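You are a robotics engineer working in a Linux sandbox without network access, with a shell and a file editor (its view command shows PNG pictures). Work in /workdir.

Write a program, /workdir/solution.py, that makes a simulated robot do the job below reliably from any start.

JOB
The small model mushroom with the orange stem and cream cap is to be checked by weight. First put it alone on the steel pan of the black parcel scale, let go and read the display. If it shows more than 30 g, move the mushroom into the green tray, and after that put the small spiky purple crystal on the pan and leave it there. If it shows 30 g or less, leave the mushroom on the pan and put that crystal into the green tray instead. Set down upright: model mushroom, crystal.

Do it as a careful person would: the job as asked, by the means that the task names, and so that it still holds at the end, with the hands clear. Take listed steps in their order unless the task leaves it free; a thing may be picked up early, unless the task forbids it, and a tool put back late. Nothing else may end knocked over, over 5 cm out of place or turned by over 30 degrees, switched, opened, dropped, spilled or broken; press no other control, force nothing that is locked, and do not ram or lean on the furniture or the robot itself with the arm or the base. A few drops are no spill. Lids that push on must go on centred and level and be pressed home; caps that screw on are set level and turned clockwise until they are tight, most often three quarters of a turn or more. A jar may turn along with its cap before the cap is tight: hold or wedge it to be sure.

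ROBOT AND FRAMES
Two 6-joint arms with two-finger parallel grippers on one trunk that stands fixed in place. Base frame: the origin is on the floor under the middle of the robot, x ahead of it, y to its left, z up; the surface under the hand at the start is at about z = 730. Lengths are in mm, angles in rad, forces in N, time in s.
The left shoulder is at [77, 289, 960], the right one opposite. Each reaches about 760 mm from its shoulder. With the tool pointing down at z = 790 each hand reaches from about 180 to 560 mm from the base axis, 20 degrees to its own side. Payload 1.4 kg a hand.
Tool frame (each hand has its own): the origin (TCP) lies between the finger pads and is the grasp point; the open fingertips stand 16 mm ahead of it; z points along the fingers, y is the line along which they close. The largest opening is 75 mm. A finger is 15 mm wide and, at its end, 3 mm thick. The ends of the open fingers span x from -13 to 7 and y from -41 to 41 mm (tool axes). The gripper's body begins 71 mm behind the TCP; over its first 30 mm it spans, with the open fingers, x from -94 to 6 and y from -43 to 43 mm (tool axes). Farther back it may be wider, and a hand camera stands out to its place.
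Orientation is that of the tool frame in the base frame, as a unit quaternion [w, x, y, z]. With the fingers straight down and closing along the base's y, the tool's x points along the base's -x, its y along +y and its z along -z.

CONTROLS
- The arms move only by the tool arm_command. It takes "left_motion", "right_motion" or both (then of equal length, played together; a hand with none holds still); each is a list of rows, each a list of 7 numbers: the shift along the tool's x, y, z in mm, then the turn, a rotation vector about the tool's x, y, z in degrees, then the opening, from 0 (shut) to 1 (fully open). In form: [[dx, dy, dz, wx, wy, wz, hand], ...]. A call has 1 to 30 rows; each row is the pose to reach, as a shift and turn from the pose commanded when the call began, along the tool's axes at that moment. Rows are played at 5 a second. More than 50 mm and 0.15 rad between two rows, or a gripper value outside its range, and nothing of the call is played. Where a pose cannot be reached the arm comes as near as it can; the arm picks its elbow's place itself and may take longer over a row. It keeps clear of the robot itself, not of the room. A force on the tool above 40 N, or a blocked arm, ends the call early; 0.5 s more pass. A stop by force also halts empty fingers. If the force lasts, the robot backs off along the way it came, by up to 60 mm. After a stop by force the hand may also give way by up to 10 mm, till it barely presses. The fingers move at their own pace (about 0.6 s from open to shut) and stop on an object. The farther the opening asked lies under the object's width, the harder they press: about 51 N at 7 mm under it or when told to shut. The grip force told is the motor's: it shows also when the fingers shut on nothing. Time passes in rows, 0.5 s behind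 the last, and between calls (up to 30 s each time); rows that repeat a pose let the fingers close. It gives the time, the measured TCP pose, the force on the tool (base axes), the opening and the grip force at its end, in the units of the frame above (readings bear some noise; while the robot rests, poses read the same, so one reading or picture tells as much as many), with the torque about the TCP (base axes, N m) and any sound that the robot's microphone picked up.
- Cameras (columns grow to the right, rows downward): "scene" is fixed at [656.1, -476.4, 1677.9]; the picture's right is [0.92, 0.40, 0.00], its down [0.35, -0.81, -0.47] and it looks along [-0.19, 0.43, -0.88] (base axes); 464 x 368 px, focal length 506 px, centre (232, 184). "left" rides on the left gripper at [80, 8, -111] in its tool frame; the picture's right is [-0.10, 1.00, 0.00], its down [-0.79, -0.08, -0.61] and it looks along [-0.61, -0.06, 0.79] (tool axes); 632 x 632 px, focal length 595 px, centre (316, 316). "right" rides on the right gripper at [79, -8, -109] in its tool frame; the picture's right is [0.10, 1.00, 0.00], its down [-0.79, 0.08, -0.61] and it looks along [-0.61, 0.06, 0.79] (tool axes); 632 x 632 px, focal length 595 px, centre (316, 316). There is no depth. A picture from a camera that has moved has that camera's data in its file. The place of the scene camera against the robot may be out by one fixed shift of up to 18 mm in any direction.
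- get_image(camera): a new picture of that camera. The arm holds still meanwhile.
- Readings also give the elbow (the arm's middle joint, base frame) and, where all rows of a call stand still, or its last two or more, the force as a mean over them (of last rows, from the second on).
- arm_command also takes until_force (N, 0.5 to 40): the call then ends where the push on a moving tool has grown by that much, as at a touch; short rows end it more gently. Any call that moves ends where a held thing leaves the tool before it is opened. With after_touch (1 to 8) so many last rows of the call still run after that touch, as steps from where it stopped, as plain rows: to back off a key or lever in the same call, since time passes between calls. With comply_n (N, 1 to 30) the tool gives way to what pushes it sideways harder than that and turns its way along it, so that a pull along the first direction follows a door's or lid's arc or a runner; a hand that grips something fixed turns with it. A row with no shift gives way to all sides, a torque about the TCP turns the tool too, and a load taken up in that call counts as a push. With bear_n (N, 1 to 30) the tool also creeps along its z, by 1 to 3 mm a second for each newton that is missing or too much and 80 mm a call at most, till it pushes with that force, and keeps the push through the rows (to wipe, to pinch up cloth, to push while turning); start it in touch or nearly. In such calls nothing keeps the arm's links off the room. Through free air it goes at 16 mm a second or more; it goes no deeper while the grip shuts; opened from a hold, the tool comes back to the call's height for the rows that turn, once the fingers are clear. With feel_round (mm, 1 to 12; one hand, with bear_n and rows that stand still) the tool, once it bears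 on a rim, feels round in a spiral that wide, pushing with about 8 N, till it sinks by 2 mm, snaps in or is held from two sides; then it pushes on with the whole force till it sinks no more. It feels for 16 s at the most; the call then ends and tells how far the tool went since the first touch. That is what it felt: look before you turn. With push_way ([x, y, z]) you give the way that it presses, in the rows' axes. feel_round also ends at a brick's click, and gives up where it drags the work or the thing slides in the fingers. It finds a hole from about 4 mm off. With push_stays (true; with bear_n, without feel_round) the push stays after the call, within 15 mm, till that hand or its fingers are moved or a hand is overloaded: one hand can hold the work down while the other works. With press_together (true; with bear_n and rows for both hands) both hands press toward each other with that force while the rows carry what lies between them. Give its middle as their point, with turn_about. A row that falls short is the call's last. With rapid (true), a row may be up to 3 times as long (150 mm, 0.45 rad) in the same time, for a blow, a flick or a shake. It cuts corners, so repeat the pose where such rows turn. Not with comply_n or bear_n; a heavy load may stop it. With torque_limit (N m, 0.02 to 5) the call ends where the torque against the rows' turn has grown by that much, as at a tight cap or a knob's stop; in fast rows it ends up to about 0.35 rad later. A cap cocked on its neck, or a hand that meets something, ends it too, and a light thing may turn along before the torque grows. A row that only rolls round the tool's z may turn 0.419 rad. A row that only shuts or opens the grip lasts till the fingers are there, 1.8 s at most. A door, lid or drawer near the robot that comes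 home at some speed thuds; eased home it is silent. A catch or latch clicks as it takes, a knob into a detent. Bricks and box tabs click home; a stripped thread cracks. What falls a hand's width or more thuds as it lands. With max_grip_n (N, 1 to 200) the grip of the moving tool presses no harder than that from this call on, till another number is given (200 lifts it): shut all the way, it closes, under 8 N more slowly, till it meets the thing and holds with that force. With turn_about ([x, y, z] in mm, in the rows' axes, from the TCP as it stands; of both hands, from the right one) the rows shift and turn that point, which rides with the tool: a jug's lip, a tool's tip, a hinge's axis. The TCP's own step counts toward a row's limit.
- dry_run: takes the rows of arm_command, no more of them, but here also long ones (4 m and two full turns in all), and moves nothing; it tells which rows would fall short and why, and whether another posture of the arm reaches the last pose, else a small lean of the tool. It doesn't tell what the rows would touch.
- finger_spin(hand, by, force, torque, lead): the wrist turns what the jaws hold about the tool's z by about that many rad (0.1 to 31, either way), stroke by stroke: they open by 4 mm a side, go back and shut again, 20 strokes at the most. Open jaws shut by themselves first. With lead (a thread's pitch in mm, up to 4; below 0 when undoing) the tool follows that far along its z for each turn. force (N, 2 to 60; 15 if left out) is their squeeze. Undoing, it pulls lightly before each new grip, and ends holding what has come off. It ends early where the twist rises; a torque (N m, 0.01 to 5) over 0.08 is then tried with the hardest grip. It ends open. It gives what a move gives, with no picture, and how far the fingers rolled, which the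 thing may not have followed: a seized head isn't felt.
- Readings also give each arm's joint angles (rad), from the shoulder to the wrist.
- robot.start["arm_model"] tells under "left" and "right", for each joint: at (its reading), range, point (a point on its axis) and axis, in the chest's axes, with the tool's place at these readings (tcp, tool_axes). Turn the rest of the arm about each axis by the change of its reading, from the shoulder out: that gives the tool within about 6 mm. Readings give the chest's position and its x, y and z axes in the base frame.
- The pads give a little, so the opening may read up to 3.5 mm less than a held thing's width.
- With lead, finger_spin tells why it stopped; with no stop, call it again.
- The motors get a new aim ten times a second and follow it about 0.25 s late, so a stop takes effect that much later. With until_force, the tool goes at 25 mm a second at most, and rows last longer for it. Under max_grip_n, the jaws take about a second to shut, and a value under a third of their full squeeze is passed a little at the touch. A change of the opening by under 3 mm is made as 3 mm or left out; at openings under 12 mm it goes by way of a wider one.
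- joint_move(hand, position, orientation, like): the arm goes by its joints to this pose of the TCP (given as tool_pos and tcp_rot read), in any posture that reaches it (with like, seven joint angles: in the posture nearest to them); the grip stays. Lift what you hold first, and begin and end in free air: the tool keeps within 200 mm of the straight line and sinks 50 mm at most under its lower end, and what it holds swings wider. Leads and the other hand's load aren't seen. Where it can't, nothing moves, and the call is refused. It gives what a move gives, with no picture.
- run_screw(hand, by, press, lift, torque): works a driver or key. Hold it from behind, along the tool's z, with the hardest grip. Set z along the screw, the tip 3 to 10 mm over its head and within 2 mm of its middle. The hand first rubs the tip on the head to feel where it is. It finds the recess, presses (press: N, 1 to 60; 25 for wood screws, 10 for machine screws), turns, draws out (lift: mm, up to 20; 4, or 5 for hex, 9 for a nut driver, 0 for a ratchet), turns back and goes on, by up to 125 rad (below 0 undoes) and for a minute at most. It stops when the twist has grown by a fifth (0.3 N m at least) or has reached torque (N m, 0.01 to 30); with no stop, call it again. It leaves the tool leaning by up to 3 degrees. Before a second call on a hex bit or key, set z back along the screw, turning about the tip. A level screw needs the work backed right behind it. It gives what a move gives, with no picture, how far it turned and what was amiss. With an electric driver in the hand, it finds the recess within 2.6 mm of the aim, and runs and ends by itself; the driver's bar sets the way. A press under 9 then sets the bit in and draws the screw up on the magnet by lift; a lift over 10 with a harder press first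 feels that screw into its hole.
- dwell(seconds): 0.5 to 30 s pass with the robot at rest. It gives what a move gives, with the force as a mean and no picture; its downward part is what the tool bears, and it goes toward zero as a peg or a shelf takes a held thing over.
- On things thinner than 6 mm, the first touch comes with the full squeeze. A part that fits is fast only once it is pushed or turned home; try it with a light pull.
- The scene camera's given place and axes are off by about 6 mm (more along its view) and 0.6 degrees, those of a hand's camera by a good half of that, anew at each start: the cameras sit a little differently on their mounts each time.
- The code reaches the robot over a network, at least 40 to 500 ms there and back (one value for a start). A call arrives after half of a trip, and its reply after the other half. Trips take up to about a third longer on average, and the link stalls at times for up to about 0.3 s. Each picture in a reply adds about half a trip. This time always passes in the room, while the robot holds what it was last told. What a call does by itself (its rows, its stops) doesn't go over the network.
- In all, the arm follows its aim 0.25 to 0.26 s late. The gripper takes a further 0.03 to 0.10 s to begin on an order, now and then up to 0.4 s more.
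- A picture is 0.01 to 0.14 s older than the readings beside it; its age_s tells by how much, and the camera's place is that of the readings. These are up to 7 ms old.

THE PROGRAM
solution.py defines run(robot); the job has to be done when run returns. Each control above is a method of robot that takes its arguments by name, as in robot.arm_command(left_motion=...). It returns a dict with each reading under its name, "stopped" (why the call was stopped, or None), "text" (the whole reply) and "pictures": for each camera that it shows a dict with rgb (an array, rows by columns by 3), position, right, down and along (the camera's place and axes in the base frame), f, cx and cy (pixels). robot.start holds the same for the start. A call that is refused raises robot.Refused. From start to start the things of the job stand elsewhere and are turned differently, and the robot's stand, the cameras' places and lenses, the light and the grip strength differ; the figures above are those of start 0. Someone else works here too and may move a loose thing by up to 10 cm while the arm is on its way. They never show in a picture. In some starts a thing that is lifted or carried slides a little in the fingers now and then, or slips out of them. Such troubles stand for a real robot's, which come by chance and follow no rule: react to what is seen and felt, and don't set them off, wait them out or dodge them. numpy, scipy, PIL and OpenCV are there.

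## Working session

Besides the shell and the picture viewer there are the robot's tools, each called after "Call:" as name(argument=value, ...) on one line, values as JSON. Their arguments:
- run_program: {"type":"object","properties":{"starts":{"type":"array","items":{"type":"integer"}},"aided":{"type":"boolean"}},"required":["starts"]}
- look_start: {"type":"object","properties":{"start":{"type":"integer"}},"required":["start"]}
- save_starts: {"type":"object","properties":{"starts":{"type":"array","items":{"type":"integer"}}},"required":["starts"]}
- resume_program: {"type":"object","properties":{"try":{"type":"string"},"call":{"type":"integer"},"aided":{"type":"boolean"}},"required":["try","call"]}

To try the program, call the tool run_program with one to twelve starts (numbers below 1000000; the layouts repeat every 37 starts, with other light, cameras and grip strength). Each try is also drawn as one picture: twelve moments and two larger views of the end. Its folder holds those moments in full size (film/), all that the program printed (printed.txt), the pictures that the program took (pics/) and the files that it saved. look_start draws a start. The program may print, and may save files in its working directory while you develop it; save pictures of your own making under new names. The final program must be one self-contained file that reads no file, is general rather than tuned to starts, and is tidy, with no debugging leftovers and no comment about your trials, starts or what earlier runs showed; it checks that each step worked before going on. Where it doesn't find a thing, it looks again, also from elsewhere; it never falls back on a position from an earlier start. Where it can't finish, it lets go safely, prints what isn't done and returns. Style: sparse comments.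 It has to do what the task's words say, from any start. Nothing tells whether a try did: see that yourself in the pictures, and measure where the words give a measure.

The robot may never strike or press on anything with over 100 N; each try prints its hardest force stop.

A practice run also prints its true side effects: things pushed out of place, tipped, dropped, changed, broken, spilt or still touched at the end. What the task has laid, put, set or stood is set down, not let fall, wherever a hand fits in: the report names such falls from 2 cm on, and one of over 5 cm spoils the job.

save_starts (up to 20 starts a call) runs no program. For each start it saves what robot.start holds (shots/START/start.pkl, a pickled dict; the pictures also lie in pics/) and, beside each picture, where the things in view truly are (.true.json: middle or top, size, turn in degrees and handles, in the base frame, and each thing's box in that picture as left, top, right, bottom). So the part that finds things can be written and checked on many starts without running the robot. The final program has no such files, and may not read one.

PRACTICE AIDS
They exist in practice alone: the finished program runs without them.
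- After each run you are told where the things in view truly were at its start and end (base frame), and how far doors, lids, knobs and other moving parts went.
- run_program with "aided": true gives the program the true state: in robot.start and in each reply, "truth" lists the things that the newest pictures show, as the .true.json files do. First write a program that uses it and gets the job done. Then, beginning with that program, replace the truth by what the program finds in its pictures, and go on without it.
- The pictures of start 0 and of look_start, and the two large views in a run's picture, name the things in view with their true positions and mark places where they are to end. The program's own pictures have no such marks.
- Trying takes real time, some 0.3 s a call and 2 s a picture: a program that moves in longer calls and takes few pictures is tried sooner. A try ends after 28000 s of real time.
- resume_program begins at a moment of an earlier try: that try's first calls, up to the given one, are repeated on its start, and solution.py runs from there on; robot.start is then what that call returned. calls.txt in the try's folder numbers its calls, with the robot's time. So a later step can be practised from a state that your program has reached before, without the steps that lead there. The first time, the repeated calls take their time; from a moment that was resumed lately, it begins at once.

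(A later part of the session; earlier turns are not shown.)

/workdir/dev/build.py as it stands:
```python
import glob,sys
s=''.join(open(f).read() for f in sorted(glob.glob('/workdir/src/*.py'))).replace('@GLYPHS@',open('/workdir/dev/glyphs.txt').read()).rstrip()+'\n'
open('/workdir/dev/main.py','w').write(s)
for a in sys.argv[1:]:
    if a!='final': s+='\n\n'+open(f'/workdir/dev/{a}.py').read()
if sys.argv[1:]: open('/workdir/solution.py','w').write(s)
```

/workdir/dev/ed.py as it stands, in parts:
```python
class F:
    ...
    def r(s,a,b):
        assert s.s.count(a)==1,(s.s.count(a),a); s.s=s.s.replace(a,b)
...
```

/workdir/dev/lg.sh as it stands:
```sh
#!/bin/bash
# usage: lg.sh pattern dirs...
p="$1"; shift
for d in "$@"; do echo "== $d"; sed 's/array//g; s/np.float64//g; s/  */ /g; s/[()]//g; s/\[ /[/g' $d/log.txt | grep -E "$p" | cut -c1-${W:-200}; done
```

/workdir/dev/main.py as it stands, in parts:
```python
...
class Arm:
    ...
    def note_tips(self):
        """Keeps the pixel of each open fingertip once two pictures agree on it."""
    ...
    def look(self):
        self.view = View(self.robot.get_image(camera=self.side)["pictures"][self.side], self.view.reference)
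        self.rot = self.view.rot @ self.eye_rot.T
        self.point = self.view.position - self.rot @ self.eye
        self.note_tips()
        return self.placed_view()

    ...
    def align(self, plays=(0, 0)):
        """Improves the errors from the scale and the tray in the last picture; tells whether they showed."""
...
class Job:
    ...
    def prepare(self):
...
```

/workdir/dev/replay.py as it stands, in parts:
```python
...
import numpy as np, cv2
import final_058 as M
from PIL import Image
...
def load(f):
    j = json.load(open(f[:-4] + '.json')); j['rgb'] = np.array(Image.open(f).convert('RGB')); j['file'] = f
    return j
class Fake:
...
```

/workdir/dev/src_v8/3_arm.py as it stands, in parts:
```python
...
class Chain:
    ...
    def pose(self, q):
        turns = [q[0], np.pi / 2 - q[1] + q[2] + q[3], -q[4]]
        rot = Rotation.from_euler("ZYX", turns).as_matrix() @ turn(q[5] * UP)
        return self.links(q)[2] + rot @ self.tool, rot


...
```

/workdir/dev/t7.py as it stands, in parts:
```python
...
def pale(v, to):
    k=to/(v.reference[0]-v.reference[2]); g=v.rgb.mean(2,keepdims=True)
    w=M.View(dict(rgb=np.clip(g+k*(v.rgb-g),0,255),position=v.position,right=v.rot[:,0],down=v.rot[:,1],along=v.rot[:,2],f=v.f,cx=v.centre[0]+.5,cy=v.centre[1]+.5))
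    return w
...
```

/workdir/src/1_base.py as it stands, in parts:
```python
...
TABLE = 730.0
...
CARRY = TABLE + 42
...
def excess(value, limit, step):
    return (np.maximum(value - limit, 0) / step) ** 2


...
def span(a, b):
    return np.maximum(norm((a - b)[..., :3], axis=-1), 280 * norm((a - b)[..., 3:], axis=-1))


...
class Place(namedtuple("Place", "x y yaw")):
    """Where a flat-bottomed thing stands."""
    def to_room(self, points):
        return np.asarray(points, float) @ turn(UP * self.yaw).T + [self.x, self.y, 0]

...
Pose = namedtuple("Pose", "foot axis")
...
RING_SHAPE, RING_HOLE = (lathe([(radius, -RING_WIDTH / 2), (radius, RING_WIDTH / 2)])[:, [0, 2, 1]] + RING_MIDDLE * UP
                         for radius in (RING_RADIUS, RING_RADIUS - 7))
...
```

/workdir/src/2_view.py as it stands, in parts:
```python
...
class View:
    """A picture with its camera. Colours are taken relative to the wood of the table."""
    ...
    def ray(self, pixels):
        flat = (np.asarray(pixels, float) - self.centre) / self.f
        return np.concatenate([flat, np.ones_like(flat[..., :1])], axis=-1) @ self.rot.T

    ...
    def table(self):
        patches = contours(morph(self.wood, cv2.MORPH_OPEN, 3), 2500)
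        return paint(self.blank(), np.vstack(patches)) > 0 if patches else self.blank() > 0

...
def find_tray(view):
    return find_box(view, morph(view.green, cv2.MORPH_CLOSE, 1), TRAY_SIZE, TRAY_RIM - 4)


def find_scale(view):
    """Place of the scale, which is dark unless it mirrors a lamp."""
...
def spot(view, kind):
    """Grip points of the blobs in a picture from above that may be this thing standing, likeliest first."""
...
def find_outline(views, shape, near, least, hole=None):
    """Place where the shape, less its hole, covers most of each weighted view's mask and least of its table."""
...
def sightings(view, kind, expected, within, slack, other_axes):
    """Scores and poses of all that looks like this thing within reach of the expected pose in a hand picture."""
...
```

```bash
cd /workdir; cat > dev/e44.py <<'E'
from ed import F
with F('src/1_base.py') as f:
    f.r('OVERHEAD = TABLE + 280\n', 'TALLEST = TABLE + 210\nOVERHEAD = TABLE + 280\n')
with F('src/2_view.py') as f:
    f.r('''Colours are taken relative to the wood of the table."""''', '''Colours are taken relative to the wood of the table, and deepened if it is pale."""''')
    f.r('''        red, blue = log[..., 0] - light, log[..., 2] - light
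''', '''        depth = (np.clip(wood[1] - wood[2], 0.14, 0.34) / 0.34) ** 0.6
        red, blue = (log[..., 0] - light) / depth, (log[..., 2] - light) / depth
''')
with F('src/3_arm.py') as f:
    f.r('self.unknown_below = TABLE + 210', 'self.unknown_below = TALLEST')
    f.r('''self.load.pose.foot, CARRY, 20)
''', '''self.load.pose.foot, CARRY, 20)
            elif self.room.ring is None:
                height = excess(TALLEST, states[..., 2], 25)
''')
with F('src/4_job.py') as f:
    f.r('find_outline(views, RING_SHAPE, near, 600)', 'find_outline(views, RING_SHAPE, near, 2500, RING_HOLE)')
E
cd dev; python3 e44.py; python3 build.py; cd ..; python3 dev/names.py
cat > dev/t8.py <<'E'
import sys,pickle,glob,json; sys.path.insert(0,'/workdir/dev')
import numpy as np, cv2, main, final_058
from PIL import Image
from multiprocessing import Pool
cv2.setNumThreads(1)
def sat(p,k):
    p=dict(p); g=p['rgb'].mean(2,keepdims=True); p['rgb']=np.clip(g+k*(p['rgb']-g),0,255); return p
def one(s):
    d=pickle.load(open(f'shots/{s}/start.pkl','rb'))
    T={t['name']:t for t in json.load(open(f'shots/{s}/pics/000_scene.true.json'))['things'][::-1]}
    out={}
    for k in (1,0.8,0.65):
        for M in (final_058,main):
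            v=M.View(sat(d['pictures']['scene'],k)); sc,tr=M.find_scale(v),M.find_tray(v)
            def ok(p,n): return '?' if n not in T else '-' if p is None else 'ok' if np.hypot(*(np.array(p[:2])-T[n]['centre'][:2]))<45 else 'BAD'
            m,c=M.spot(v,M.MUSHROOM),M.spot(v,M.CRYSTAL)
            m=[p for p in m if p[0]<720]; c=[p for p in c if p[0]<720]
            out[k,M.__name__]=[ok(sc,'parcel scale'),ok(tr,'finished parts tray'),ok(m[0] if m else None,'model mushroom'),ok(c[0] if c else None,'model crystal')]
    return s,out
with Pool(2) as p: R=p.map(one,sorted(int(p.split('/')[1]) for p in glob.glob('shots/*')))
for key in R[0][1]:
    print(key,[(n,sum(o[key][i]=='-' for s,o in R),[s for s,o in R if o[key][i]=='BAD']) for i,n in enumerate(('scale','tray','mush','cry'))])
print([(s,o[1,'final_058'],o[1,'main']) for s,o in R if o[1,'final_058']!=o[1,'main']])
E
export OMP_NUM_THREADS=1 OPENBLAS_NUM_THREADS=1; for m in plain hand pale palehand; do python3 dev/t7.py $m; done; python3 dev/t8.py
```

```text
USED ONCE run
long lines 0
plain
[[   -8.25    -5.67    -5.74 12193.25     0.54]
 [   -6.05    -4.88    -4.88 13756.38     0.61]
 [   -1.5     -0.13    -1.87 23738.78     0.76]
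 [    2.87     4.66     1.38 28615.54     1.05]
 [   12.13     5.64     3.97 30272.42     1.16]]
059_start473 [    0.08    -1.46    -3.   12193.25     0.73]
055_start14 [   -0.84     5.2     -5.73 12898.39     0.65]
054_start7 [    3.34    -3.41    -2.2  12960.05     0.83]
049_start13 [   -5.25     1.62    -3.82 13161.37     0.63]
[]
hand
[[   -7.9     -4.76    -6.25  9383.33     0.3 ]
 [   -6.42    -3.45    -5.18 11130.79     0.31]
 [   -1.3      0.12    -1.92 12071.87     0.4 ]
 [    4.28     4.44     0.34 13162.2      0.54]
 [   17.06     6.22     4.87 14260.04     0.63]]
038_start346 [  -2.62   -1.73   -0.48 9383.33    0.45]
054_start7 [    4.59    -3.81    -2.69 10782.51     0.46]
052_start398 [    2.65    -0.1     -2.06 10890.63     0.45]
028_start87 [    1.39     1.66    -1.64 10959.82     0.38]
['028_start83']
pale
[[   -9.44    -6.22    -6.56 11392.81     0.53]
 [   -6.07    -4.42    -5.61 13171.18     0.6 ]
 [   -1.55    -0.15    -1.71 23108.92     0.71]
 [    2.71     4.57     1.65 28275.98     0.93]
 [   12.51     5.47     3.7  29456.08     1.  ]]
038_start346 [   -2.39     2.53     2.37 11392.81     0.79]
059_start473 [    0.31    -2.16    -2.53 11666.35     0.71]
054_start7 [    2.73    -3.5     -2.58 12398.44     0.76]
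055_start14 [   -1.17     4.19    -6.38 12567.89     0.6 ]
[]
palehand
[[   -8.38    -4.95    -6.14  6587.22     0.29]
 [   -6.06    -3.55    -5.46 10626.78     0.31]
 [   -0.85     0.3     -2.04 11834.46     0.38]
 [    4.43     4.52     0.74 12957.69     0.52]
 [   17.17     5.82     5.34 14123.68     0.6 ]]
038_start346 [   6.65    3.95   -1.51 6587.22    0.45]
058_start418 [   -2.66     0.5     -0.83 10067.16     0.5 ]
052_start398 [    1.96     1.15    -1.57 10074.47     0.35]
054_start7 [    4.41    -4.94    -3.79 10269.3      0.44]
['028_start83']
(1, 'final_058') [('scale', 65, []), ('tray', 0, []), ('mush', 4, []), ('cry', 1, [])]
(1, 'main') [('scale', 65, []), ('tray', 0, []), ('mush', 4, []), ('cry', 1, [])]
(0.8, 'final_058') [('scale', 60, []), ('tray', 0, []), ('mush', 5, []), ('cry', 1, [])]
(0.8, 'main') [('scale', 65, []), ('tray', 0, []), ('mush', 4, []), ('cry', 1, [])]
(0.65, 'final_058') [('scale', 81, []), ('tray', 0, []), ('mush', 31, [5, 12, 195, 203, 240, 270, 303, 345]), ('cry', 4, [])]
(0.65, 'main') [('scale', 62, []), ('tray', 0, []), ('mush', 4, []), ('cry', 1, [])]
[]
```

```bash
cd /workdir; cat > dev/pert.py <<'E'
import numpy as np, cv2
def sat(k): return lambda x: x.mean(2,keepdims=True)+k*(x-x.mean(2,keepdims=True))
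def gain(*k): return lambda x: x*np.array(k)
def gamma(g): return lambda x: 255*(x/255)**g
P=dict(none=lambda x:x, pale=sat(.8), rich=sat(1.2), bright=gain(1.12), dim=gain(.8), warm=gain(1.05,1,.94), cool=gain(.95,1,1.06), greenish=gain(.96,1,.96), pink=gain(1.04,1,1.04),
       soft=gamma(.85), hard=gamma(1.18), blur=lambda x: cv2.GaussianBlur(x,(0,0),.8), grain=lambda x: x+np.random.default_rng(0).normal(0,4,x.shape))
def ap(p,n):
    p=dict(p); p['rgb']=np.clip(np.round(P[n](p['rgb'].astype(float))),0,255).astype(np.uint8); return p
E
cat > dev/t8.py <<'E'
import sys,pickle,glob,json; sys.path.insert(0,'/workdir/dev')
import numpy as np, cv2, main as M
from pert import *
from PIL import Image
from multiprocessing import Pool
cv2.setNumThreads(1)
def one(s):
    d=pickle.load(open(f'shots/{s}/start.pkl','rb'))
    T={t['name']:t for t in json.load(open(f'shots/{s}/pics/000_scene.true.json'))['things'][::-1]}
    out={}
    for k in P:
        v=M.View(ap(d['pictures']['scene'],k)); sc,tr=M.find_scale(v),M.find_tray(v)
        def ok(p,n): return '?' if n not in T else '-' if p is None else 'ok' if np.hypot(*(np.array(p[:2])-T[n]['centre'][:2]))<45 else 'BAD'
        m,c=M.spot(v,M.MUSHROOM),M.spot(v,M.CRYSTAL)
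        m=[p for p in m if p[0]<720]; c=[p for p in c if p[0]<720]
        out[k]=[ok(sc,'parcel scale'),ok(tr,'finished parts tray'),ok(m[0] if m else None,'model mushroom'),ok(c[0] if c else None,'model crystal')]
    return s,out
with Pool(2) as p: R=p.map(one,sorted(int(p.split('/')[1]) for p in glob.glob('shots/*')))
for key in R[0][1]:
    print(key,[(n,sum(o[key][i]=='-' for s,o in R),[s for s,o in R if o[key][i]=='BAD']) for i,n in enumerate(('scale','tray','mush','cry'))])
E
export OMP_NUM_THREADS=1 OPENBLAS_NUM_THREADS=1; time python3 dev/t8.py
cat > dev/t9.py <<'E'
import sys,pickle,glob,json; sys.path.insert(0,'/workdir/dev')
import numpy as np, cv2, main as M, final_058 as O
from pert import *
from PIL import Image
from multiprocessing import Pool
cv2.setNumThreads(1)
def load(f):
    j = json.load(open(f[:-4] + '.json')); j['rgb'] = np.array(Image.open(f).convert('RGB')); return j
def see(M,p,kn,ref,exp=None):
    v=M.View(p,ref); k=getattr(M,kn)
    e=exp or M.Pose(v.position+v.ray([316,200])*170,M.UP)
    s=M.sightings(v,k,e,90,0.15,[])
    return max(s,key=lambda x:x[0]) if s else None
def one(d):
    out=[]
    fs=[f for f in sorted(glob.glob(d+'/pics/*.png')) if 'scene' not in f][16::4]
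    for f in fs:
        p=load(f); p0=load(d+'/pics/000_'+f.split('_')[-1])
        for kn in ('MUSHROOM','CRYSTAL'):
            b=see(O,p,kn,O.View(p0).reference)
            if b is None or b[0]<1.2: continue
            row={}
            for n in P:
                r=see(M,ap(p,n),kn,M.View(ap(p0,n)).reference,M.Pose(b[1].foot,M.UP))
                row[n]=(np.inf,0) if r is None else (np.linalg.norm(r[1].foot-b[1].foot),r[0])
            out.append((f,kn,row))
    return out
with Pool(2) as p: R=sum(p.map(one,sorted(glob.glob('runs/05[289]_*')),1),[])
for kn in ('MUSHROOM','CRYSTAL'):
  for n in P:
    A=np.array([r[n] for f,k,r in R if k==kn]); ok=np.isfinite(A[:,0])
    print(kn,n,len(A),'lost',(~ok).sum(),'off',np.percentile(A[ok,0],[50,95,100]).round(1),'score',np.percentile(A[ok,1],[2,50]).round(2),[f[5:] for f,k,r in R if k==kn and not np.isfinite(r[n][0])][:3])
E
time python3 dev/t9.py
```

```text
none [('scale', 65, []), ('tray', 0, []), ('mush', 4, []), ('cry', 1, [])]
pale [('scale', 65, []), ('tray', 0, []), ('mush', 4, []), ('cry', 1, [])]
rich [('scale', 66, []), ('tray', 0, []), ('mush', 5, [195]), ('cry', 1, [])]
bright [('scale', 65, []), ('tray', 0, []), ('mush', 4, []), ('cry', 1, [])]
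dim [('scale', 65, []), ('tray', 0, []), ('mush', 5, []), ('cry', 1, [])]
warm [('scale', 65, []), ('tray', 0, []), ('mush', 6, [44, 165]), ('cry', 1, [])]
cool [('scale', 65, []), ('tray', 0, []), ('mush', 4, []), ('cry', 1, [])]
greenish [('scale', 65, []), ('tray', 0, []), ('mush', 4, []), ('cry', 1, [])]
pink [('scale', 65, []), ('tray', 0, []), ('mush', 5, []), ('cry', 1, [])]
soft [('scale', 64, []), ('tray', 0, []), ('mush', 4, []), ('cry', 1, [])]
hard [('scale', 66, []), ('tray', 0, []), ('mush', 4, []), ('cry', 1, [])]
blur [('scale', 65, []), ('tray', 0, []), ('mush', 4, []), ('cry', 1, [])]
grain [('scale', 65, []), ('tray', 0, []), ('mush', 4, []), ('cry', 1, [])]
MUSHROOM none 185 lost 0 off [ 0.1  1.1 42.7] score [1.28 1.48] []
MUSHROOM pale 185 lost 0 off [ 0.2  2.3 45.8] score [1.27 1.48] []
MUSHROOM rich 185 lost 0 off [0.2 2.1 8.4] score [1.27 1.48] []
MUSHROOM bright 185 lost 1 off [ 0.1  2.3 40.3] score [1.25 1.48] ['052_start423/pics/104_left.png']
MUSHROOM dim 185 lost 0 off [0.1 2.3 5. ] score [1.28 1.47] []
MUSHROOM warm 185 lost 0 off [0.1 2.1 4.8] score [1.27 1.47] []
MUSHROOM cool 185 lost 0 off [0.1 2.2 7.3] score [1.27 1.47] []
MUSHROOM greenish 185 lost 1 off [0.1 2.6 5. ] score [1.29 1.47] ['058_start426/pics/109_right.png']
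MUSHROOM pink 185 lost 0 off [ 0.1  2.2 11.4] score [1.28 1.47] []
MUSHROOM soft 185 lost 1 off [ 0.2  2.8 44.5] score [1.27 1.47] ['052_start423/pics/104_left.png']
MUSHROOM hard 185 lost 0 off [0.2 2.  8.3] score [1.27 1.48] []
MUSHROOM blur 185 lost 0 off [ 0.2  1.9 43.2] score [1.25 1.48] []
MUSHROOM grain 185 lost 0 off [0.2 1.9 3.5] score [1.3  1.48] []
CRYSTAL none 135 lost 0 off [0.1 1.1 9.4] score [1.26 1.56] []
CRYSTAL pale 135 lost 0 off [ 0.2  2.7 10.5] score [1.27 1.56] []
CRYSTAL rich 135 lost 1 off [ 0.3  5.5 10.1] score [1.26 1.55] ['058_start429/pics/153_left.png']
CRYSTAL bright 135 lost 0 off [ 0.2  2.5 11.3] score [1.25 1.56] []
CRYSTAL dim 135 lost 0 off [ 0.2  2.2 10.2] score [1.24 1.56] []
CRYSTAL warm 135 lost 0 off [0.2 1.4 5.1] score [1.27 1.56] []
CRYSTAL cool 135 lost 0 off [ 0.2  3.1 11. ] score [1.27 1.55] []
CRYSTAL greenish 135 lost 0 off [0.2 1.7 6.1] score [1.27 1.56] []
CRYSTAL pink 135 lost 0 off [0.2 2.  8.3] score [1.25 1.56] []
CRYSTAL soft 135 lost 0 off [ 0.3  2.1 10.2] score [1.26 1.56] []
CRYSTAL hard 135 lost 0 off [0.3 3.1 9.3] score [1.27 1.55] []
CRYSTAL blur 135 lost 0 off [ 0.3  2.7 18.4] score [1.27 1.56] []
CRYSTAL grain 135 lost 0 off [ 0.3  3.5 15.4] score [1.27 1.55] []
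real	0m29.086s
user	0m51.194s
sys	0m5.019s

real	8m13.694s
user	14m57.418s
sys	0m59.497s
```

```bash
cd /workdir; sed -e 's/import final_058 as M/import main as M\nfrom pert import ap, P\nMODE=["none"]/' -e 's/^    return j$/    return ap(j, MODE[0])/' dev/replay.py | sed -n '1,/^def one/p' | head -n -1 > dev/t10.py; cat >> dev/t10.py <<'E'
def one(a):
    d, MODE[0] = a
    r = Fake(d); j = M.Job(r); got = {}
    for a in j.arms:
        a.tips, a.tips_seen = {}, []
        a.view = M.View(load(f'{d}/pics/000_{a.side}.png')); a.rot = a.view.rot @ a.eye_rot.T; a.point = a.view.position - a.rot @ a.eye; a.note_tips()
    info = D[d]; ov = [v['file'] for v in info['views'][1:]]
    fs = r.files[:r.files.index(ov[0])]
    aligned = []
    def calibrate(arm, plays):
        mine = [f for f in r.files[:r.files.index(ov[0])] if arm.side in f]
        for f in mine:
            arm.look()
            if f in mine[-2:]: aligned.append(arm.align(plays))
    j.calibrate = calibrate
    try: j.prepare()
    except Exception as e: return d, MODE[0], repr(e)
    sc = j.room.scale; true = M.Place(*sc.to_room([0, -455, 0])[:2], sc.yaw + np.radians(38))
    e = j.room.ring and (np.array(j.room.ring) - true)[:2]
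    return d, MODE[0], dict(ring=e, al=sum(aligned), tips=sum(len(a.tips) == 2 for a in j.arms), st=np.array([a.state for a in j.arms]), clutter=[int((l[0][:150, 50:250] == 0).sum()) for l in j.room.layers], poses=len(j.room.poses))
D = pickle.load(open('/workdir/dev/ring.pkl', 'rb'))
from multiprocessing import Pool
cv2.setNumThreads(1)
runs = [d for d in D if d[5:8] in ('058', '059') or d[-3:] in ('240', '411', '423', '346')]
modes = sys.argv[1:]
with Pool(2) as p: R = {(d, m): x for d, m, x in p.map(one, [(d, m) for m in modes for d in runs], 1)}
for m in modes:
    ok = [d for d in runs if isinstance(R[d, m], dict) and isinstance(R[d, 'none'], dict)]
    print(m, 'err', [(d[-3:], R[d, m]) for d in runs if d not in ok], 'ring max', max(99 if R[d, m]['ring'] is None else np.hypot(*R[d, m]['ring']) for d in ok).round(1),
          'al', [(d[-3:], R[d, m]['al']) for d in ok if R[d, m]['al'] < 4], 'tips', sum(R[d, m]['tips'] < 2 for d in ok), 'poses', sum(R[d, m]['poses'] < 2 for d in ok),
          'dstate', max(M.span(R[d, m]['st'], R[d, 'none']['st']).max() for d in ok).round(1), 'clutter', np.percentile([R[d, m]['clutter'][0] for d in ok], [0, 50, 100]))
E
export OMP_NUM_THREADS=1 OPENBLAS_NUM_THREADS=1; time python3 dev/t10.py none pale rich bright dim warm cool soft hard grain
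```

```text
none err [] ring max 6.8 al [] tips 0 poses 0 dstate 0.0 clutter [ 582. 1236. 2133.]
pale err [] ring max 7.5 al [] tips 0 poses 0 dstate 7.3 clutter [ 546. 1121. 2397.]
rich err [] ring max 7.8 al [] tips 0 poses 2 dstate 4.4 clutter [ 383. 1308. 3840.]
bright err [] ring max 6.9 al [] tips 0 poses 1 dstate 4.8 clutter [ 583. 1246. 2528.]
dim err [] ring max 6.7 al [] tips 0 poses 1 dstate 2.9 clutter [ 545. 1171. 2306.]
warm err [] ring max 7.6 al [] tips 0 poses 2 dstate 3.8 clutter [ 579. 1171. 3071.]
cool err [('480', "RuntimeError('flow differs')")] ring max 6.7 al [] tips 0 poses 0 dstate 5.6 clutter [ 596.  1270.5 2224. ]
soft err [] ring max 7.5 al [] tips 0 poses 0 dstate 7.0 clutter [ 495. 1058. 2402.]
hard err [] ring max 8.5 al [] tips 0 poses 1 dstate 4.4 clutter [ 373. 1327. 2413.]
grain err [] ring max 9.0 al [] tips 0 poses 0 dstate 5.2 clutter [ 584. 1185. 2087.]
real	6m8.971s
user	11m50.374s
sys	0m10.523s
```

```bash
cd /workdir
python3 dev/build.py dbg
```

```text
(no output)
```

Call:
run_program(starts=[467,473,414,479], aided=true)

```text
start 467: the program ran to its end; ended at 184 s after 150 calls; force stops 0; side effects: none; picture: runs/060_start467/film.png
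truly, at the start (base frame, mm): model mushroom middle [535.0, -159.0, 761.0], turned -151.0 degrees; parcel scale pan top [418.0, 140.0, 748.0], turned -90.0 degrees; finished parts tray middle [591.0, 142.0, 740.0], turned -95.0 degrees; model crystal middle [437.0, 15.0, 751.0], turned 161.0 degrees; parcel scale middle [400.0, 140.0, 739.0], turned -90.0 degrees; ring diorama middle [400.0, -315.0, 829.0], turned -142.0 degrees; parcel scale tare button middle [314.0, 85.0, 749.0], slid to -0.0 (shut 0.0, open 2.0); model cat middle [319.0, -218.0, 750.0], turned -126.0 degrees; model penguin middle [335.0, -100.0, 747.0], turned -144.0 degrees; model frog middle [400.0, -110.0, 745.0], turned -142.0 degrees; model turtle middle [336.0, -158.0, 738.0], turned -121.0 degrees; second jointed lizard sixth link middle [595.0, -230.0, 735.0], turned to -14.0 degrees (shut -30.0, open 30.0); first jointed lizard sixth link middle [560.0, -198.0, 735.0], turned to -14.0 degrees (shut -30.0, open 30.0); ring diorama middle [720.0, -330.0, 829.0], turned -145.0 degrees; second jointed lizard fifth link middle [622.0, -229.0, 735.0], turned to -22.0 degrees (shut -30.0, open 30.0); first jointed lizard fifth link middle [588.0, -186.0, 736.0], turned to -22.0 degrees (shut -30.0, open 30.0)
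truly, at the end (base frame, mm): model mushroom middle [592.0, 141.0, 765.0], turned -113.0 degrees; parcel scale pan top [418.0, 140.0, 748.0], turned -90.0 degrees; finished parts tray middle [591.0, 142.0, 740.0], turned -95.0 degrees; model crystal middle [415.0, 142.0, 769.0], turned 171.0 degrees; ring diorama middle [400.0, -315.0, 829.0], turned -142.0 degrees; model cat middle [319.0, -218.0, 750.0], turned -126.0 degrees; model turtle middle [336.0, -158.0, 738.0], turned -121.0 degrees
truly, parts that move: parcel scale tare button slides from 0 (shut) to 2 (open) mm: -0 at the start, -0 to -0 on the way, -0 at the end; second jointed lizard sixth link turns from -30 (shut) to 30 (open) degrees: -14 at the start, -14 to -14 on the way, -14 at the end; first jointed lizard sixth link turns from -30 (shut) to 30 (open) degrees: -14 at the start, -14 to -14 on the way, -14 at the end; second jointed lizard fifth link turns from -30 (shut) to 30 (open) degrees: -22 at the start, -22 to -22 on the way, -22 at the end; first jointed lizard fifth link turns from -30 (shut) to 30 (open) degrees: -22 at the start, -22 to -22 on the way, -22 at the end; first jointed lizard fourth link turns from -30 (shut) to 30 (open) degrees: -16 at the start, -16 to -16 on the way, -16 at the end; first jointed lizard third link turns from -30 (shut) to 30 (open) degrees: 8 at the start, 8 to 8 on the way, 8 at the end; first jointed lizard second link turns from -30 (shut) to 30 (open) degrees: 18 at the start, 18 to 18 on the way, 18 at the end
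Trying again: the mushroom is not where it was.
The display shows 55 g.
Done.

start 473: the program ran to its end; ended at 183 s after 155 calls; force stops 0; side effects: none; picture: runs/060_start473/film.png
truly, at the start (base frame, mm): model mushroom middle [578.0, -105.0, 761.0], turned -118.0 degrees; parcel scale pan top [468.0, 140.0, 748.0], turned -90.0 degrees; finished parts tray middle [636.0, 84.0, 740.0], turned 82.0 degrees; model crystal middle [504.0, 17.0, 751.0], turned 148.0 degrees; ring diorama middle [450.0, -315.0, 829.0], turned -142.0 degrees; parcel scale tare button middle [364.0, 85.0, 749.0], slid to -0.0 (shut 0.0, open 2.0); parcel scale middle [450.0, 140.0, 739.0], turned -90.0 degrees; model cat middle [369.0, -218.0, 750.0], turned -126.0 degrees; model penguin middle [385.0, -100.0, 747.0], turned -144.0 degrees; model turtle middle [386.0, -158.0, 738.0], turned -121.0 degrees; model frog middle [450.0, -110.0, 745.0], turned -142.0 degrees; first jointed lizard sixth link middle [610.0, -198.0, 735.0], turned to -14.0 degrees (shut -30.0, open 30.0)
truly, at the end (base frame, mm): model mushroom middle [644.0, 80.0, 765.0], turned -92.0 degrees; parcel scale pan top [468.0, 140.0, 748.0], turned -90.0 degrees; finished parts tray middle [636.0, 84.0, 740.0], turned 82.0 degrees; model crystal middle [461.0, 140.0, 769.0], turned 160.0 degrees; ring diorama middle [450.0, -315.0, 829.0], turned -142.0 degrees; model cat middle [369.0, -218.0, 750.0], turned -126.0 degrees
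truly, parts that move: parcel scale tare button slides from 0 (shut) to 2 (open) mm: -0 at the start, -0 to -0 on the way, -0 at the end; first jointed lizard sixth link turns from -30 (shut) to 30 (open) degrees: -14 at the start, -14 to -14 on the way, -14 at the end; second jointed lizard sixth link turns from -30 (shut) to 30 (open) degrees: -14 at the start, -14 to -14 on the way, -14 at the end; first jointed lizard fifth link turns from -30 (shut) to 30 (open) degrees: -22 at the start, -22 to -22 on the way, -22 at the end; first jointed lizard fourth link turns from -30 (shut) to 30 (open) degrees: -16 at the start, -16 to -16 on the way, -16 at the end; first jointed lizard third link turns from -30 (shut) to 30 (open) degrees: 8 at the start, 8 to 8 on the way, 8 at the end; first jointed lizard second link turns from -30 (shut) to 30 (open) degrees: 18 at the start, 18 to 18 on the way, 18 at the end; second jointed lizard fifth link turns from -30 (shut) to 30 (open) degrees: -22 at the start, -22 to -22 on the way, -22 at the end
The display shows 55 g.
Done.

start 414: the program ran to its end; ended at 221 s after 149 calls; force stops 0; side effects: none; picture: runs/060_start414/film.png
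truly, at the start (base frame, mm): model mushroom middle [513.0, -217.0, 761.0], turned -165.0 degrees; parcel scale pan top [418.0, 90.0, 748.0], turned -90.0 degrees; finished parts tray middle [651.0, 166.0, 740.0], turned -61.0 degrees; model crystal middle [361.0, -68.0, 751.0], turned 142.0 degrees; ring diorama middle [400.0, -365.0, 829.0], turned -142.0 degrees; parcel scale tare button middle [314.0, 35.0, 749.0], slid to -0.0 (shut 0.0, open 2.0); parcel scale middle [400.0, 90.0, 739.0], turned -90.0 degrees; model cat middle [319.0, -268.0, 750.0], turned -126.0 degrees; model penguin middle [335.0, -150.0, 747.0], turned -144.0 degrees; model frog middle [400.0, -160.0, 745.0], turned -142.0 degrees; model turtle middle [336.0, -208.0, 738.0], turned -121.0 degrees; first jointed lizard sixth link middle [560.0, -248.0, 735.0], turned to -14.0 degrees (shut -30.0, open 30.0); second jointed lizard sixth link middle [595.0, -280.0, 735.0], turned to -14.0 degrees (shut -30.0, open 30.0); second jointed lizard fifth link middle [622.0, -279.0, 735.0], turned to -22.0 degrees (shut -30.0, open 30.0); first jointed lizard fifth link middle [587.0, -236.0, 736.0], turned to -22.0 degrees (shut -30.0, open 30.0); ring diorama middle [720.0, -380.0, 829.0], turned -145.0 degrees
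truly, at the end (base frame, mm): model mushroom middle [656.0, 165.0, 765.0], turned -58.0 degrees; parcel scale pan top [418.0, 90.0, 748.0], turned -90.0 degrees; finished parts tray middle [651.0, 166.0, 740.0], turned -61.0 degrees; model crystal middle [418.0, 98.0, 769.0], turned 163.0 degrees; ring diorama middle [400.0, -365.0, 829.0], turned -142.0 degrees; model cat middle [319.0, -268.0, 750.0], turned -126.0 degrees; model turtle middle [336.0, -208.0, 738.0], turned -121.0 degrees; model penguin middle [335.0, -150.0, 747.0], turned -144.0 degrees
truly, parts that move: parcel scale tare button slides from 0 (shut) to 2 (open) mm: -0 at the start, -0 to -0 on the way, -0 at the end; first jointed lizard sixth link turns from -30 (shut) to 30 (open) degrees: -14 at the start, -14 to -14 on the way, -14 at the end; second jointed lizard sixth link turns from -30 (shut) to 30 (open) degrees: -14 at the start, -14 to -14 on the way, -14 at the end; second jointed lizard fifth link turns from -30 (shut) to 30 (open) degrees: -22 at the start, -22 to -22 on the way, -22 at the end; first jointed lizard fifth link turns from -30 (shut) to 30 (open) degrees: -22 at the start, -22 to -22 on the way, -22 at the end; first jointed lizard fourth link turns from -30 (shut) to 30 (open) degrees: -16 at the start, -16 to -16 on the way, -16 at the end; first jointed lizard third link turns from -30 (shut) to 30 (open) degrees: 8 at the start, 8 to 8 on the way, 8 at the end; first jointed lizard second link turns from -30 (shut) to 30 (open) degrees: 18 at the start, 18 to 18 on the way, 18 at the end
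The display shows 55 g.
Done.

start 479: the program ran to its end; ended at 187 s after 146 calls; force stops 0; side effects: none; picture: runs/060_start479/film.png
truly, at the start (base frame, mm): model mushroom middle [548.0, -285.0, 761.0], turned -91.0 degrees; parcel scale pan top [518.0, 40.0, 748.0], turned -90.0 degrees; finished parts tray middle [729.0, -2.0, 740.0], turned -158.0 degrees; model crystal middle [537.0, -95.0, 751.0], turned 40.0 degrees; parcel scale tare button middle [414.0, -15.0, 749.0], slid to -0.0 (shut 0.0, open 2.0); ring diorama middle [500.0, -415.0, 829.0], turned -142.0 degrees; parcel scale middle [500.0, 40.0, 739.0], turned -90.0 degrees; model cat middle [419.0, -318.0, 750.0], turned -126.0 degrees; model turtle middle [436.0, -258.0, 738.0], turned -121.0 degrees; model penguin middle [435.0, -200.0, 747.0], turned -144.0 degrees; model frog middle [500.0, -210.0, 745.0], turned -142.0 degrees
truly, at the end (base frame, mm): model mushroom middle [693.0, -16.0, 765.0], turned 26.0 degrees; parcel scale pan top [518.0, 40.0, 748.0], turned -90.0 degrees; finished parts tray middle [729.0, -2.0, 740.0], turned -158.0 degrees; model crystal middle [528.0, 26.0, 769.0], turned 50.0 degrees; ring diorama middle [500.0, -415.0, 829.0], turned -142.0 degrees; model cat middle [419.0, -318.0, 750.0], turned -126.0 degrees; model turtle middle [436.0, -258.0, 738.0], turned -121.0 degrees; model penguin middle [435.0, -200.0, 747.0], turned -144.0 degrees
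truly, parts that move: parcel scale tare button slides from 0 (shut) to 2 (open) mm: -0 at the start, -0 to -0 on the way, -0 at the end; first jointed lizard sixth link turns from -30 (shut) to 30 (open) degrees: -14 at the start, -14 to -14 on the way, -14 at the end; first jointed lizard fifth link turns from -30 (shut) to 30 (open) degrees: -22 at the start, -22 to -22 on the way, -22 at the end; first jointed lizard fourth link turns from -30 (shut) to 30 (open) degrees: -16 at the start, -16 to -16 on the way, -16 at the end; first jointed lizard third link turns from -30 (shut) to 30 (open) degrees: 8 at the start, 8 to 8 on the way, 8 at the end; first jointed lizard second link turns from -30 (shut) to 30 (open) degrees: 18 at the start, 18 to 18 on the way, 18 at the end; second jointed lizard sixth link turns from -30 (shut) to 30 (open) degrees: -14 at the start, -14 to -14 on the way, -14 at the end; second jointed lizard fifth link turns from -30 (shut) to 30 (open) degrees: -22 at the start, -22 to -22 on the way, -22 at the end
The display shows 55 g.
Trying again: the mushroom is not where it was set down.
Done.
```

```bash
cd /workdir; cat dev/resume.py; W=230 dev/lg.sh 'measure|cheapest|TROUBLE|place|locate' runs/060_start479; W=200 dev/lg.sh 'outline' runs/060_*
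```

```text
_M = {'left': {'at': [0.73199, 0.23213, 0.0, 1.4282, 1.48405, 1.57778, 0.73112], 'range': [[-2.58309, 3.01942], [-1.53589, 2.05949], [0.0, 0.0], [0.03491, 3.05433], [-1.53589, 1.53589], [0.03491, 3.10669], [-2.05949, 2.05949]], 'point': [[60.0, 300.0, -40.9], [74.9, 286.6, 0.0], [74.9, 286.6, 0.0], [120.0, 246.0, 256.9], [305.6, 79.4, 294.8], [334.8, 53.1, 220.7], [305.5, 79.8, 185.5]], 'axis': [[0.0, 0.0, -1.0], [0.6683, 0.7439, 0.0], [0.0, 0.0, 0.0], [0.6683, 0.7439, 0.0], [0.6683, 0.7439, 0.0], [0.7439, -0.6683, -0.0028], [-0.0027, -0.0071, 1.0]], 'slides': [False, False, False, False, False, False, False], 'tcp': [261.9, 80.7, 54.4], 'tool_axes': [[-1.0, 0.0009, -0.0027], [0.0009, 1.0, 0.0071], [0.0027, 0.0071, -1.0]]}, 'right': {'at': [-0.67143, 0.08831, 0.0, 1.75109, 1.3001, 1.5797, -0.66811], 'range': [[-2.58309, 3.01942], [-1.53589, 2.05949], [0.0, 0.0], [0.03491, 3.05433], [-1.53589, 1.53589], [0.03491, 3.10669], [-2.05949, 2.05949]], 'point': [[60.0, -300.0, -40.9], [75.7, -312.4, 0.0], [75.7, -312.4, 0.0], [93.9, -326.9, 263.0], [291.3, -483.8, 255.8], [322.3, -508.4, 181.9], [291.3, -484.2, 146.5]], 'axis': [[0.0, 0.0, 1.0], [0.6221, 0.783, 0.0], [0.0, 0.0, 0.0], [0.6221, 0.783, 0.0], [0.6221, 0.783, 0.0], [-0.783, 0.6221, -0.002], [-0.004, -0.0082, -1.0]], 'slides': [False, False, False, False, False, False, False], 'tcp': [246.7, -485.1, 15.7], 'tool_axes': [[-1.0, 0.0033, 0.004], [0.0033, 1.0, -0.0082], [-0.004, -0.0082, -1.0]]}}

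_run2 = run
def run(robot):
    st = dict(robot.dwell(seconds=0.5)); st['arm_model'] = _M
    st['pictures'] = {c: robot.get_image(camera=c)['pictures'][c] for c in ('left', 'right')}
    class R:
        start = st; Refused = robot.Refused; arm_command = staticmethod(robot.arm_command); get_image = staticmethod(robot.get_image); joint_move = staticmethod(robot.joint_move)
    _run2(R)
== runs/060_start479
 37.5 #26 locate ok
 37.5 #26 cheapest_move 7.3 'right', [537.2, -266. , 761.9, -71.5, 0. , 40. ], [504. , 49.4, 779.9, 38.2, 0. , 40. ]
 41.7 #28 measure mushroom [535.8, -268.6, 732.6], [0., 0.] exp [538.7 -270.4 730. ] true [548.0, -285.0, 761.0], 0, -91.0
 43.9 #30 measure mushroom [535.7, -269.7, 731.6], [0., 0.] exp [535.8 -268.6 732.6] true [548.0, -285.0, 761.0], 0, -91.0
 47.3 #35 measure mushroom [536.2, -267.3, 732.6], [0., 0.] exp [535.7 -269.7 731.6] true [548.0, -285.0, 761.0], 0, -91.0
 75.1 #59 place ok
 75.1 #60 measure mushroom [513.6, 54.1, 749.9], [0., 0.] exp [510.4 54.4 749.6] true [527.0, 42.0, 779.0], 0, 19.0
 89.3 #67 locate ok
 89.3 #68 locate ok
 89.3 #68 cheapest_move 12.5 'right', [512.9, 53.2, 779.2, 50.5, 0. , 55. ], [679. , -5.1, 765.2, 50.5, 0. , 55. ]
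 94.4 #70 measure mushroom [517.1, 54.8, 748.7], [0., 0.] exp [513.6 54.1 748. ] true [527.0, 42.0, 779.0], 0, 19.0
 97.0 #72 measure mushroom [518.4, 57.1, 747.6], [0., 0.] exp [517.1 54.8 748.7] true [527.0, 42.0, 779.0], 0, 19.0
 98.3 #74 measure mushroom [518.6, 57.8, 747.7], [0., 0.] exp [518.4 57.1 747.6] true [527.0, 42.0, 779.0], 0, 19.0
133.4 #99 place ok
133.4 #100 measure mushroom None exp [677.4 -4.8 734. ] true [693.0, -16.0, 765.0], 0, 26.0
143.8 #104 measure mushroom [682.3, -6.8, 735.3], [0., 0.] exp [682.9 -2.7 734. ] true [693.0, -16.0, 765.0], 0, 26.0
143.8 #104 locate ok
150.8 #106 locate ok
150.8 #106 cheapest_move 6.5 'right', [516.1, -87.4, 752.2, 25. , 0. , 25. ], [502.4, 48.1, 770.2, 38.2, 0. , 25. ]
155.2 #108 measure crystal [508. , -74.2, 724.6], [0., 0.] exp [522.2 -84.5 730. ] true [537.0, -95.0, 751.0], 0, 40.0
157.2 #111 measure crystal [509. , -74.6, 725.7], [0., 0.] exp [508. -74.2 724.6] true [537.0, -95.0, 751.0], 0, 40.0
158.8 #113 measure crystal [508.7, -74.3, 724.5], [0., 0.] exp [509. -74.6 725.7] true [537.0, -95.0, 751.0], 0, 40.0
159.8 #115 measure crystal [509.4, -74.5, 724.6], [0., 0.] exp [508.7 -74.3 724.5] true [537.0, -95.0, 751.0], 0, 40.0
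182.5 #142 place ok
182.5 #143 measure crystal [499.5, 47.5, 748.1], [0., 0.] exp [502.8 49. 747.5] true [528.0, 26.0, 769.0], 0, 50.0
187.2 #145 locate ok
187.2 #146 locate ok
== runs/060_start414
 53.0 #34 find_outline Placex=408.7678265135489, y=-360.3741258766637, yaw=0.6555706614870291 [4. -0. -0.4]
== runs/060_start467
 43.4 #34 find_outline Placex=391.835240559928, y=-321.02334862301274, yaw=0.6626668731330434 [-0.9 0. -0. ]
== runs/060_start473
 39.1 #30 find_outline Placex=452.79062904668615, y=-317.2184085712035, yaw=0.6060743757639203 [-3.3 -1.9 -3.3]
== runs/060_start479
 33.6 #24 find_outline Placex=487.85026860160053, y=-400.9245462614381, yaw=0.6348765423601321 [-1.8 1.7 -1.6]
```

```bash
cd /workdir; python3 dev/build.py dbg resume
```

```text
(no output)
```

Call:
resume_program(try="058_start414", call=43, aided=true)

```text
start 414: the program ran to its end; ended at 535 s after 247 calls; force stops 0; side effects: none; picture: runs/061_start414/film.png
truly, at the start (base frame, mm): model mushroom middle [513.0, -217.0, 761.0], turned -165.0 degrees; parcel scale pan top [418.0, 90.0, 748.0], turned -90.0 degrees; finished parts tray middle [651.0, 166.0, 740.0], turned -61.0 degrees; model crystal middle [361.0, -68.0, 751.0], turned 142.0 degrees; ring diorama middle [400.0, -365.0, 829.0], turned -142.0 degrees; parcel scale tare button middle [314.0, 35.0, 749.0], slid to -0.0 (shut 0.0, open 2.0); parcel scale middle [400.0, 90.0, 739.0], turned -90.0 degrees; model cat middle [319.0, -268.0, 750.0], turned -126.0 degrees; model penguin middle [335.0, -150.0, 747.0], turned -144.0 degrees; model frog middle [400.0, -160.0, 745.0], turned -142.0 degrees; model turtle middle [336.0, -208.0, 738.0], turned -121.0 degrees; first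 jointed lizard sixth link middle [560.0, -248.0, 735.0], turned to -14.0 degrees (shut -30.0, open 30.0); second jointed lizard sixth link middle [595.0, -280.0, 735.0], turned to -14.0 degrees (shut -30.0, open 30.0); second jointed lizard fifth link middle [622.0, -279.0, 735.0], turned to -22.0 degrees (shut -30.0, open 30.0); first jointed lizard fifth link middle [587.0, -236.0, 736.0], turned to -22.0 degrees (shut -30.0, open 30.0); ring diorama middle [720.0, -380.0, 829.0], turned -145.0 degrees
truly, at the end (base frame, mm): model mushroom middle [652.0, 165.0, 765.0], turned -35.0 degrees; parcel scale pan top [418.0, 90.0, 748.0], turned -90.0 degrees; finished parts tray middle [651.0, 166.0, 740.0], turned -61.0 degrees; model crystal middle [413.0, 98.0, 769.0], turned 164.0 degrees; ring diorama middle [399.0, -366.0, 829.0], turned -142.0 degrees; model cat middle [319.0, -268.0, 750.0], turned -126.0 degrees; model turtle middle [336.0, -208.0, 738.0], turned -121.0 degrees; model penguin middle [335.0, -150.0, 747.0], turned -144.0 degrees
truly, parts that move: parcel scale tare button slides from 0 (shut) to 2 (open) mm: -0 at the start, -0 to -0 on the way, -0 at the end; first jointed lizard sixth link turns from -30 (shut) to 30 (open) degrees: -14 at the start, -14 to -14 on the way, -14 at the end; second jointed lizard sixth link turns from -30 (shut) to 30 (open) degrees: -14 at the start, -14 to -14 on the way, -14 at the end; second jointed lizard fifth link turns from -30 (shut) to 30 (open) degrees: -22 at the start, -22 to -22 on the way, -22 at the end; first jointed lizard fifth link turns from -30 (shut) to 30 (open) degrees: -22 at the start, -22 to -22 on the way, -22 at the end; first jointed lizard fourth link turns from -30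 (shut) to 30 (open) degrees: -16 at the start, -16 to -16 on the way, -16 at the end; first jointed lizard third link turns from -30 (shut) to 30 (open) degrees: 8 at the start, 8 to 8 on the way, 8 at the end; first jointed lizard second link turns from -30 (shut) to 30 (open) degrees: 18 at the start, 18 to 18 on the way, 18 at the end
Trying again: the fingers did not get round the mushroom.
Trying again: the fingers did not get round the mushroom.
Trying again: the fingers did not get round the mushroom.
Trying again: the fingers did not get round the mushroom.
Trying again: the fingers did not get round the mushroom.
Trying again: the fingers did not get round the mushroom.
Trying again: the fingers did not get round the mushroom.
The display shows 55 g.
Done.
```

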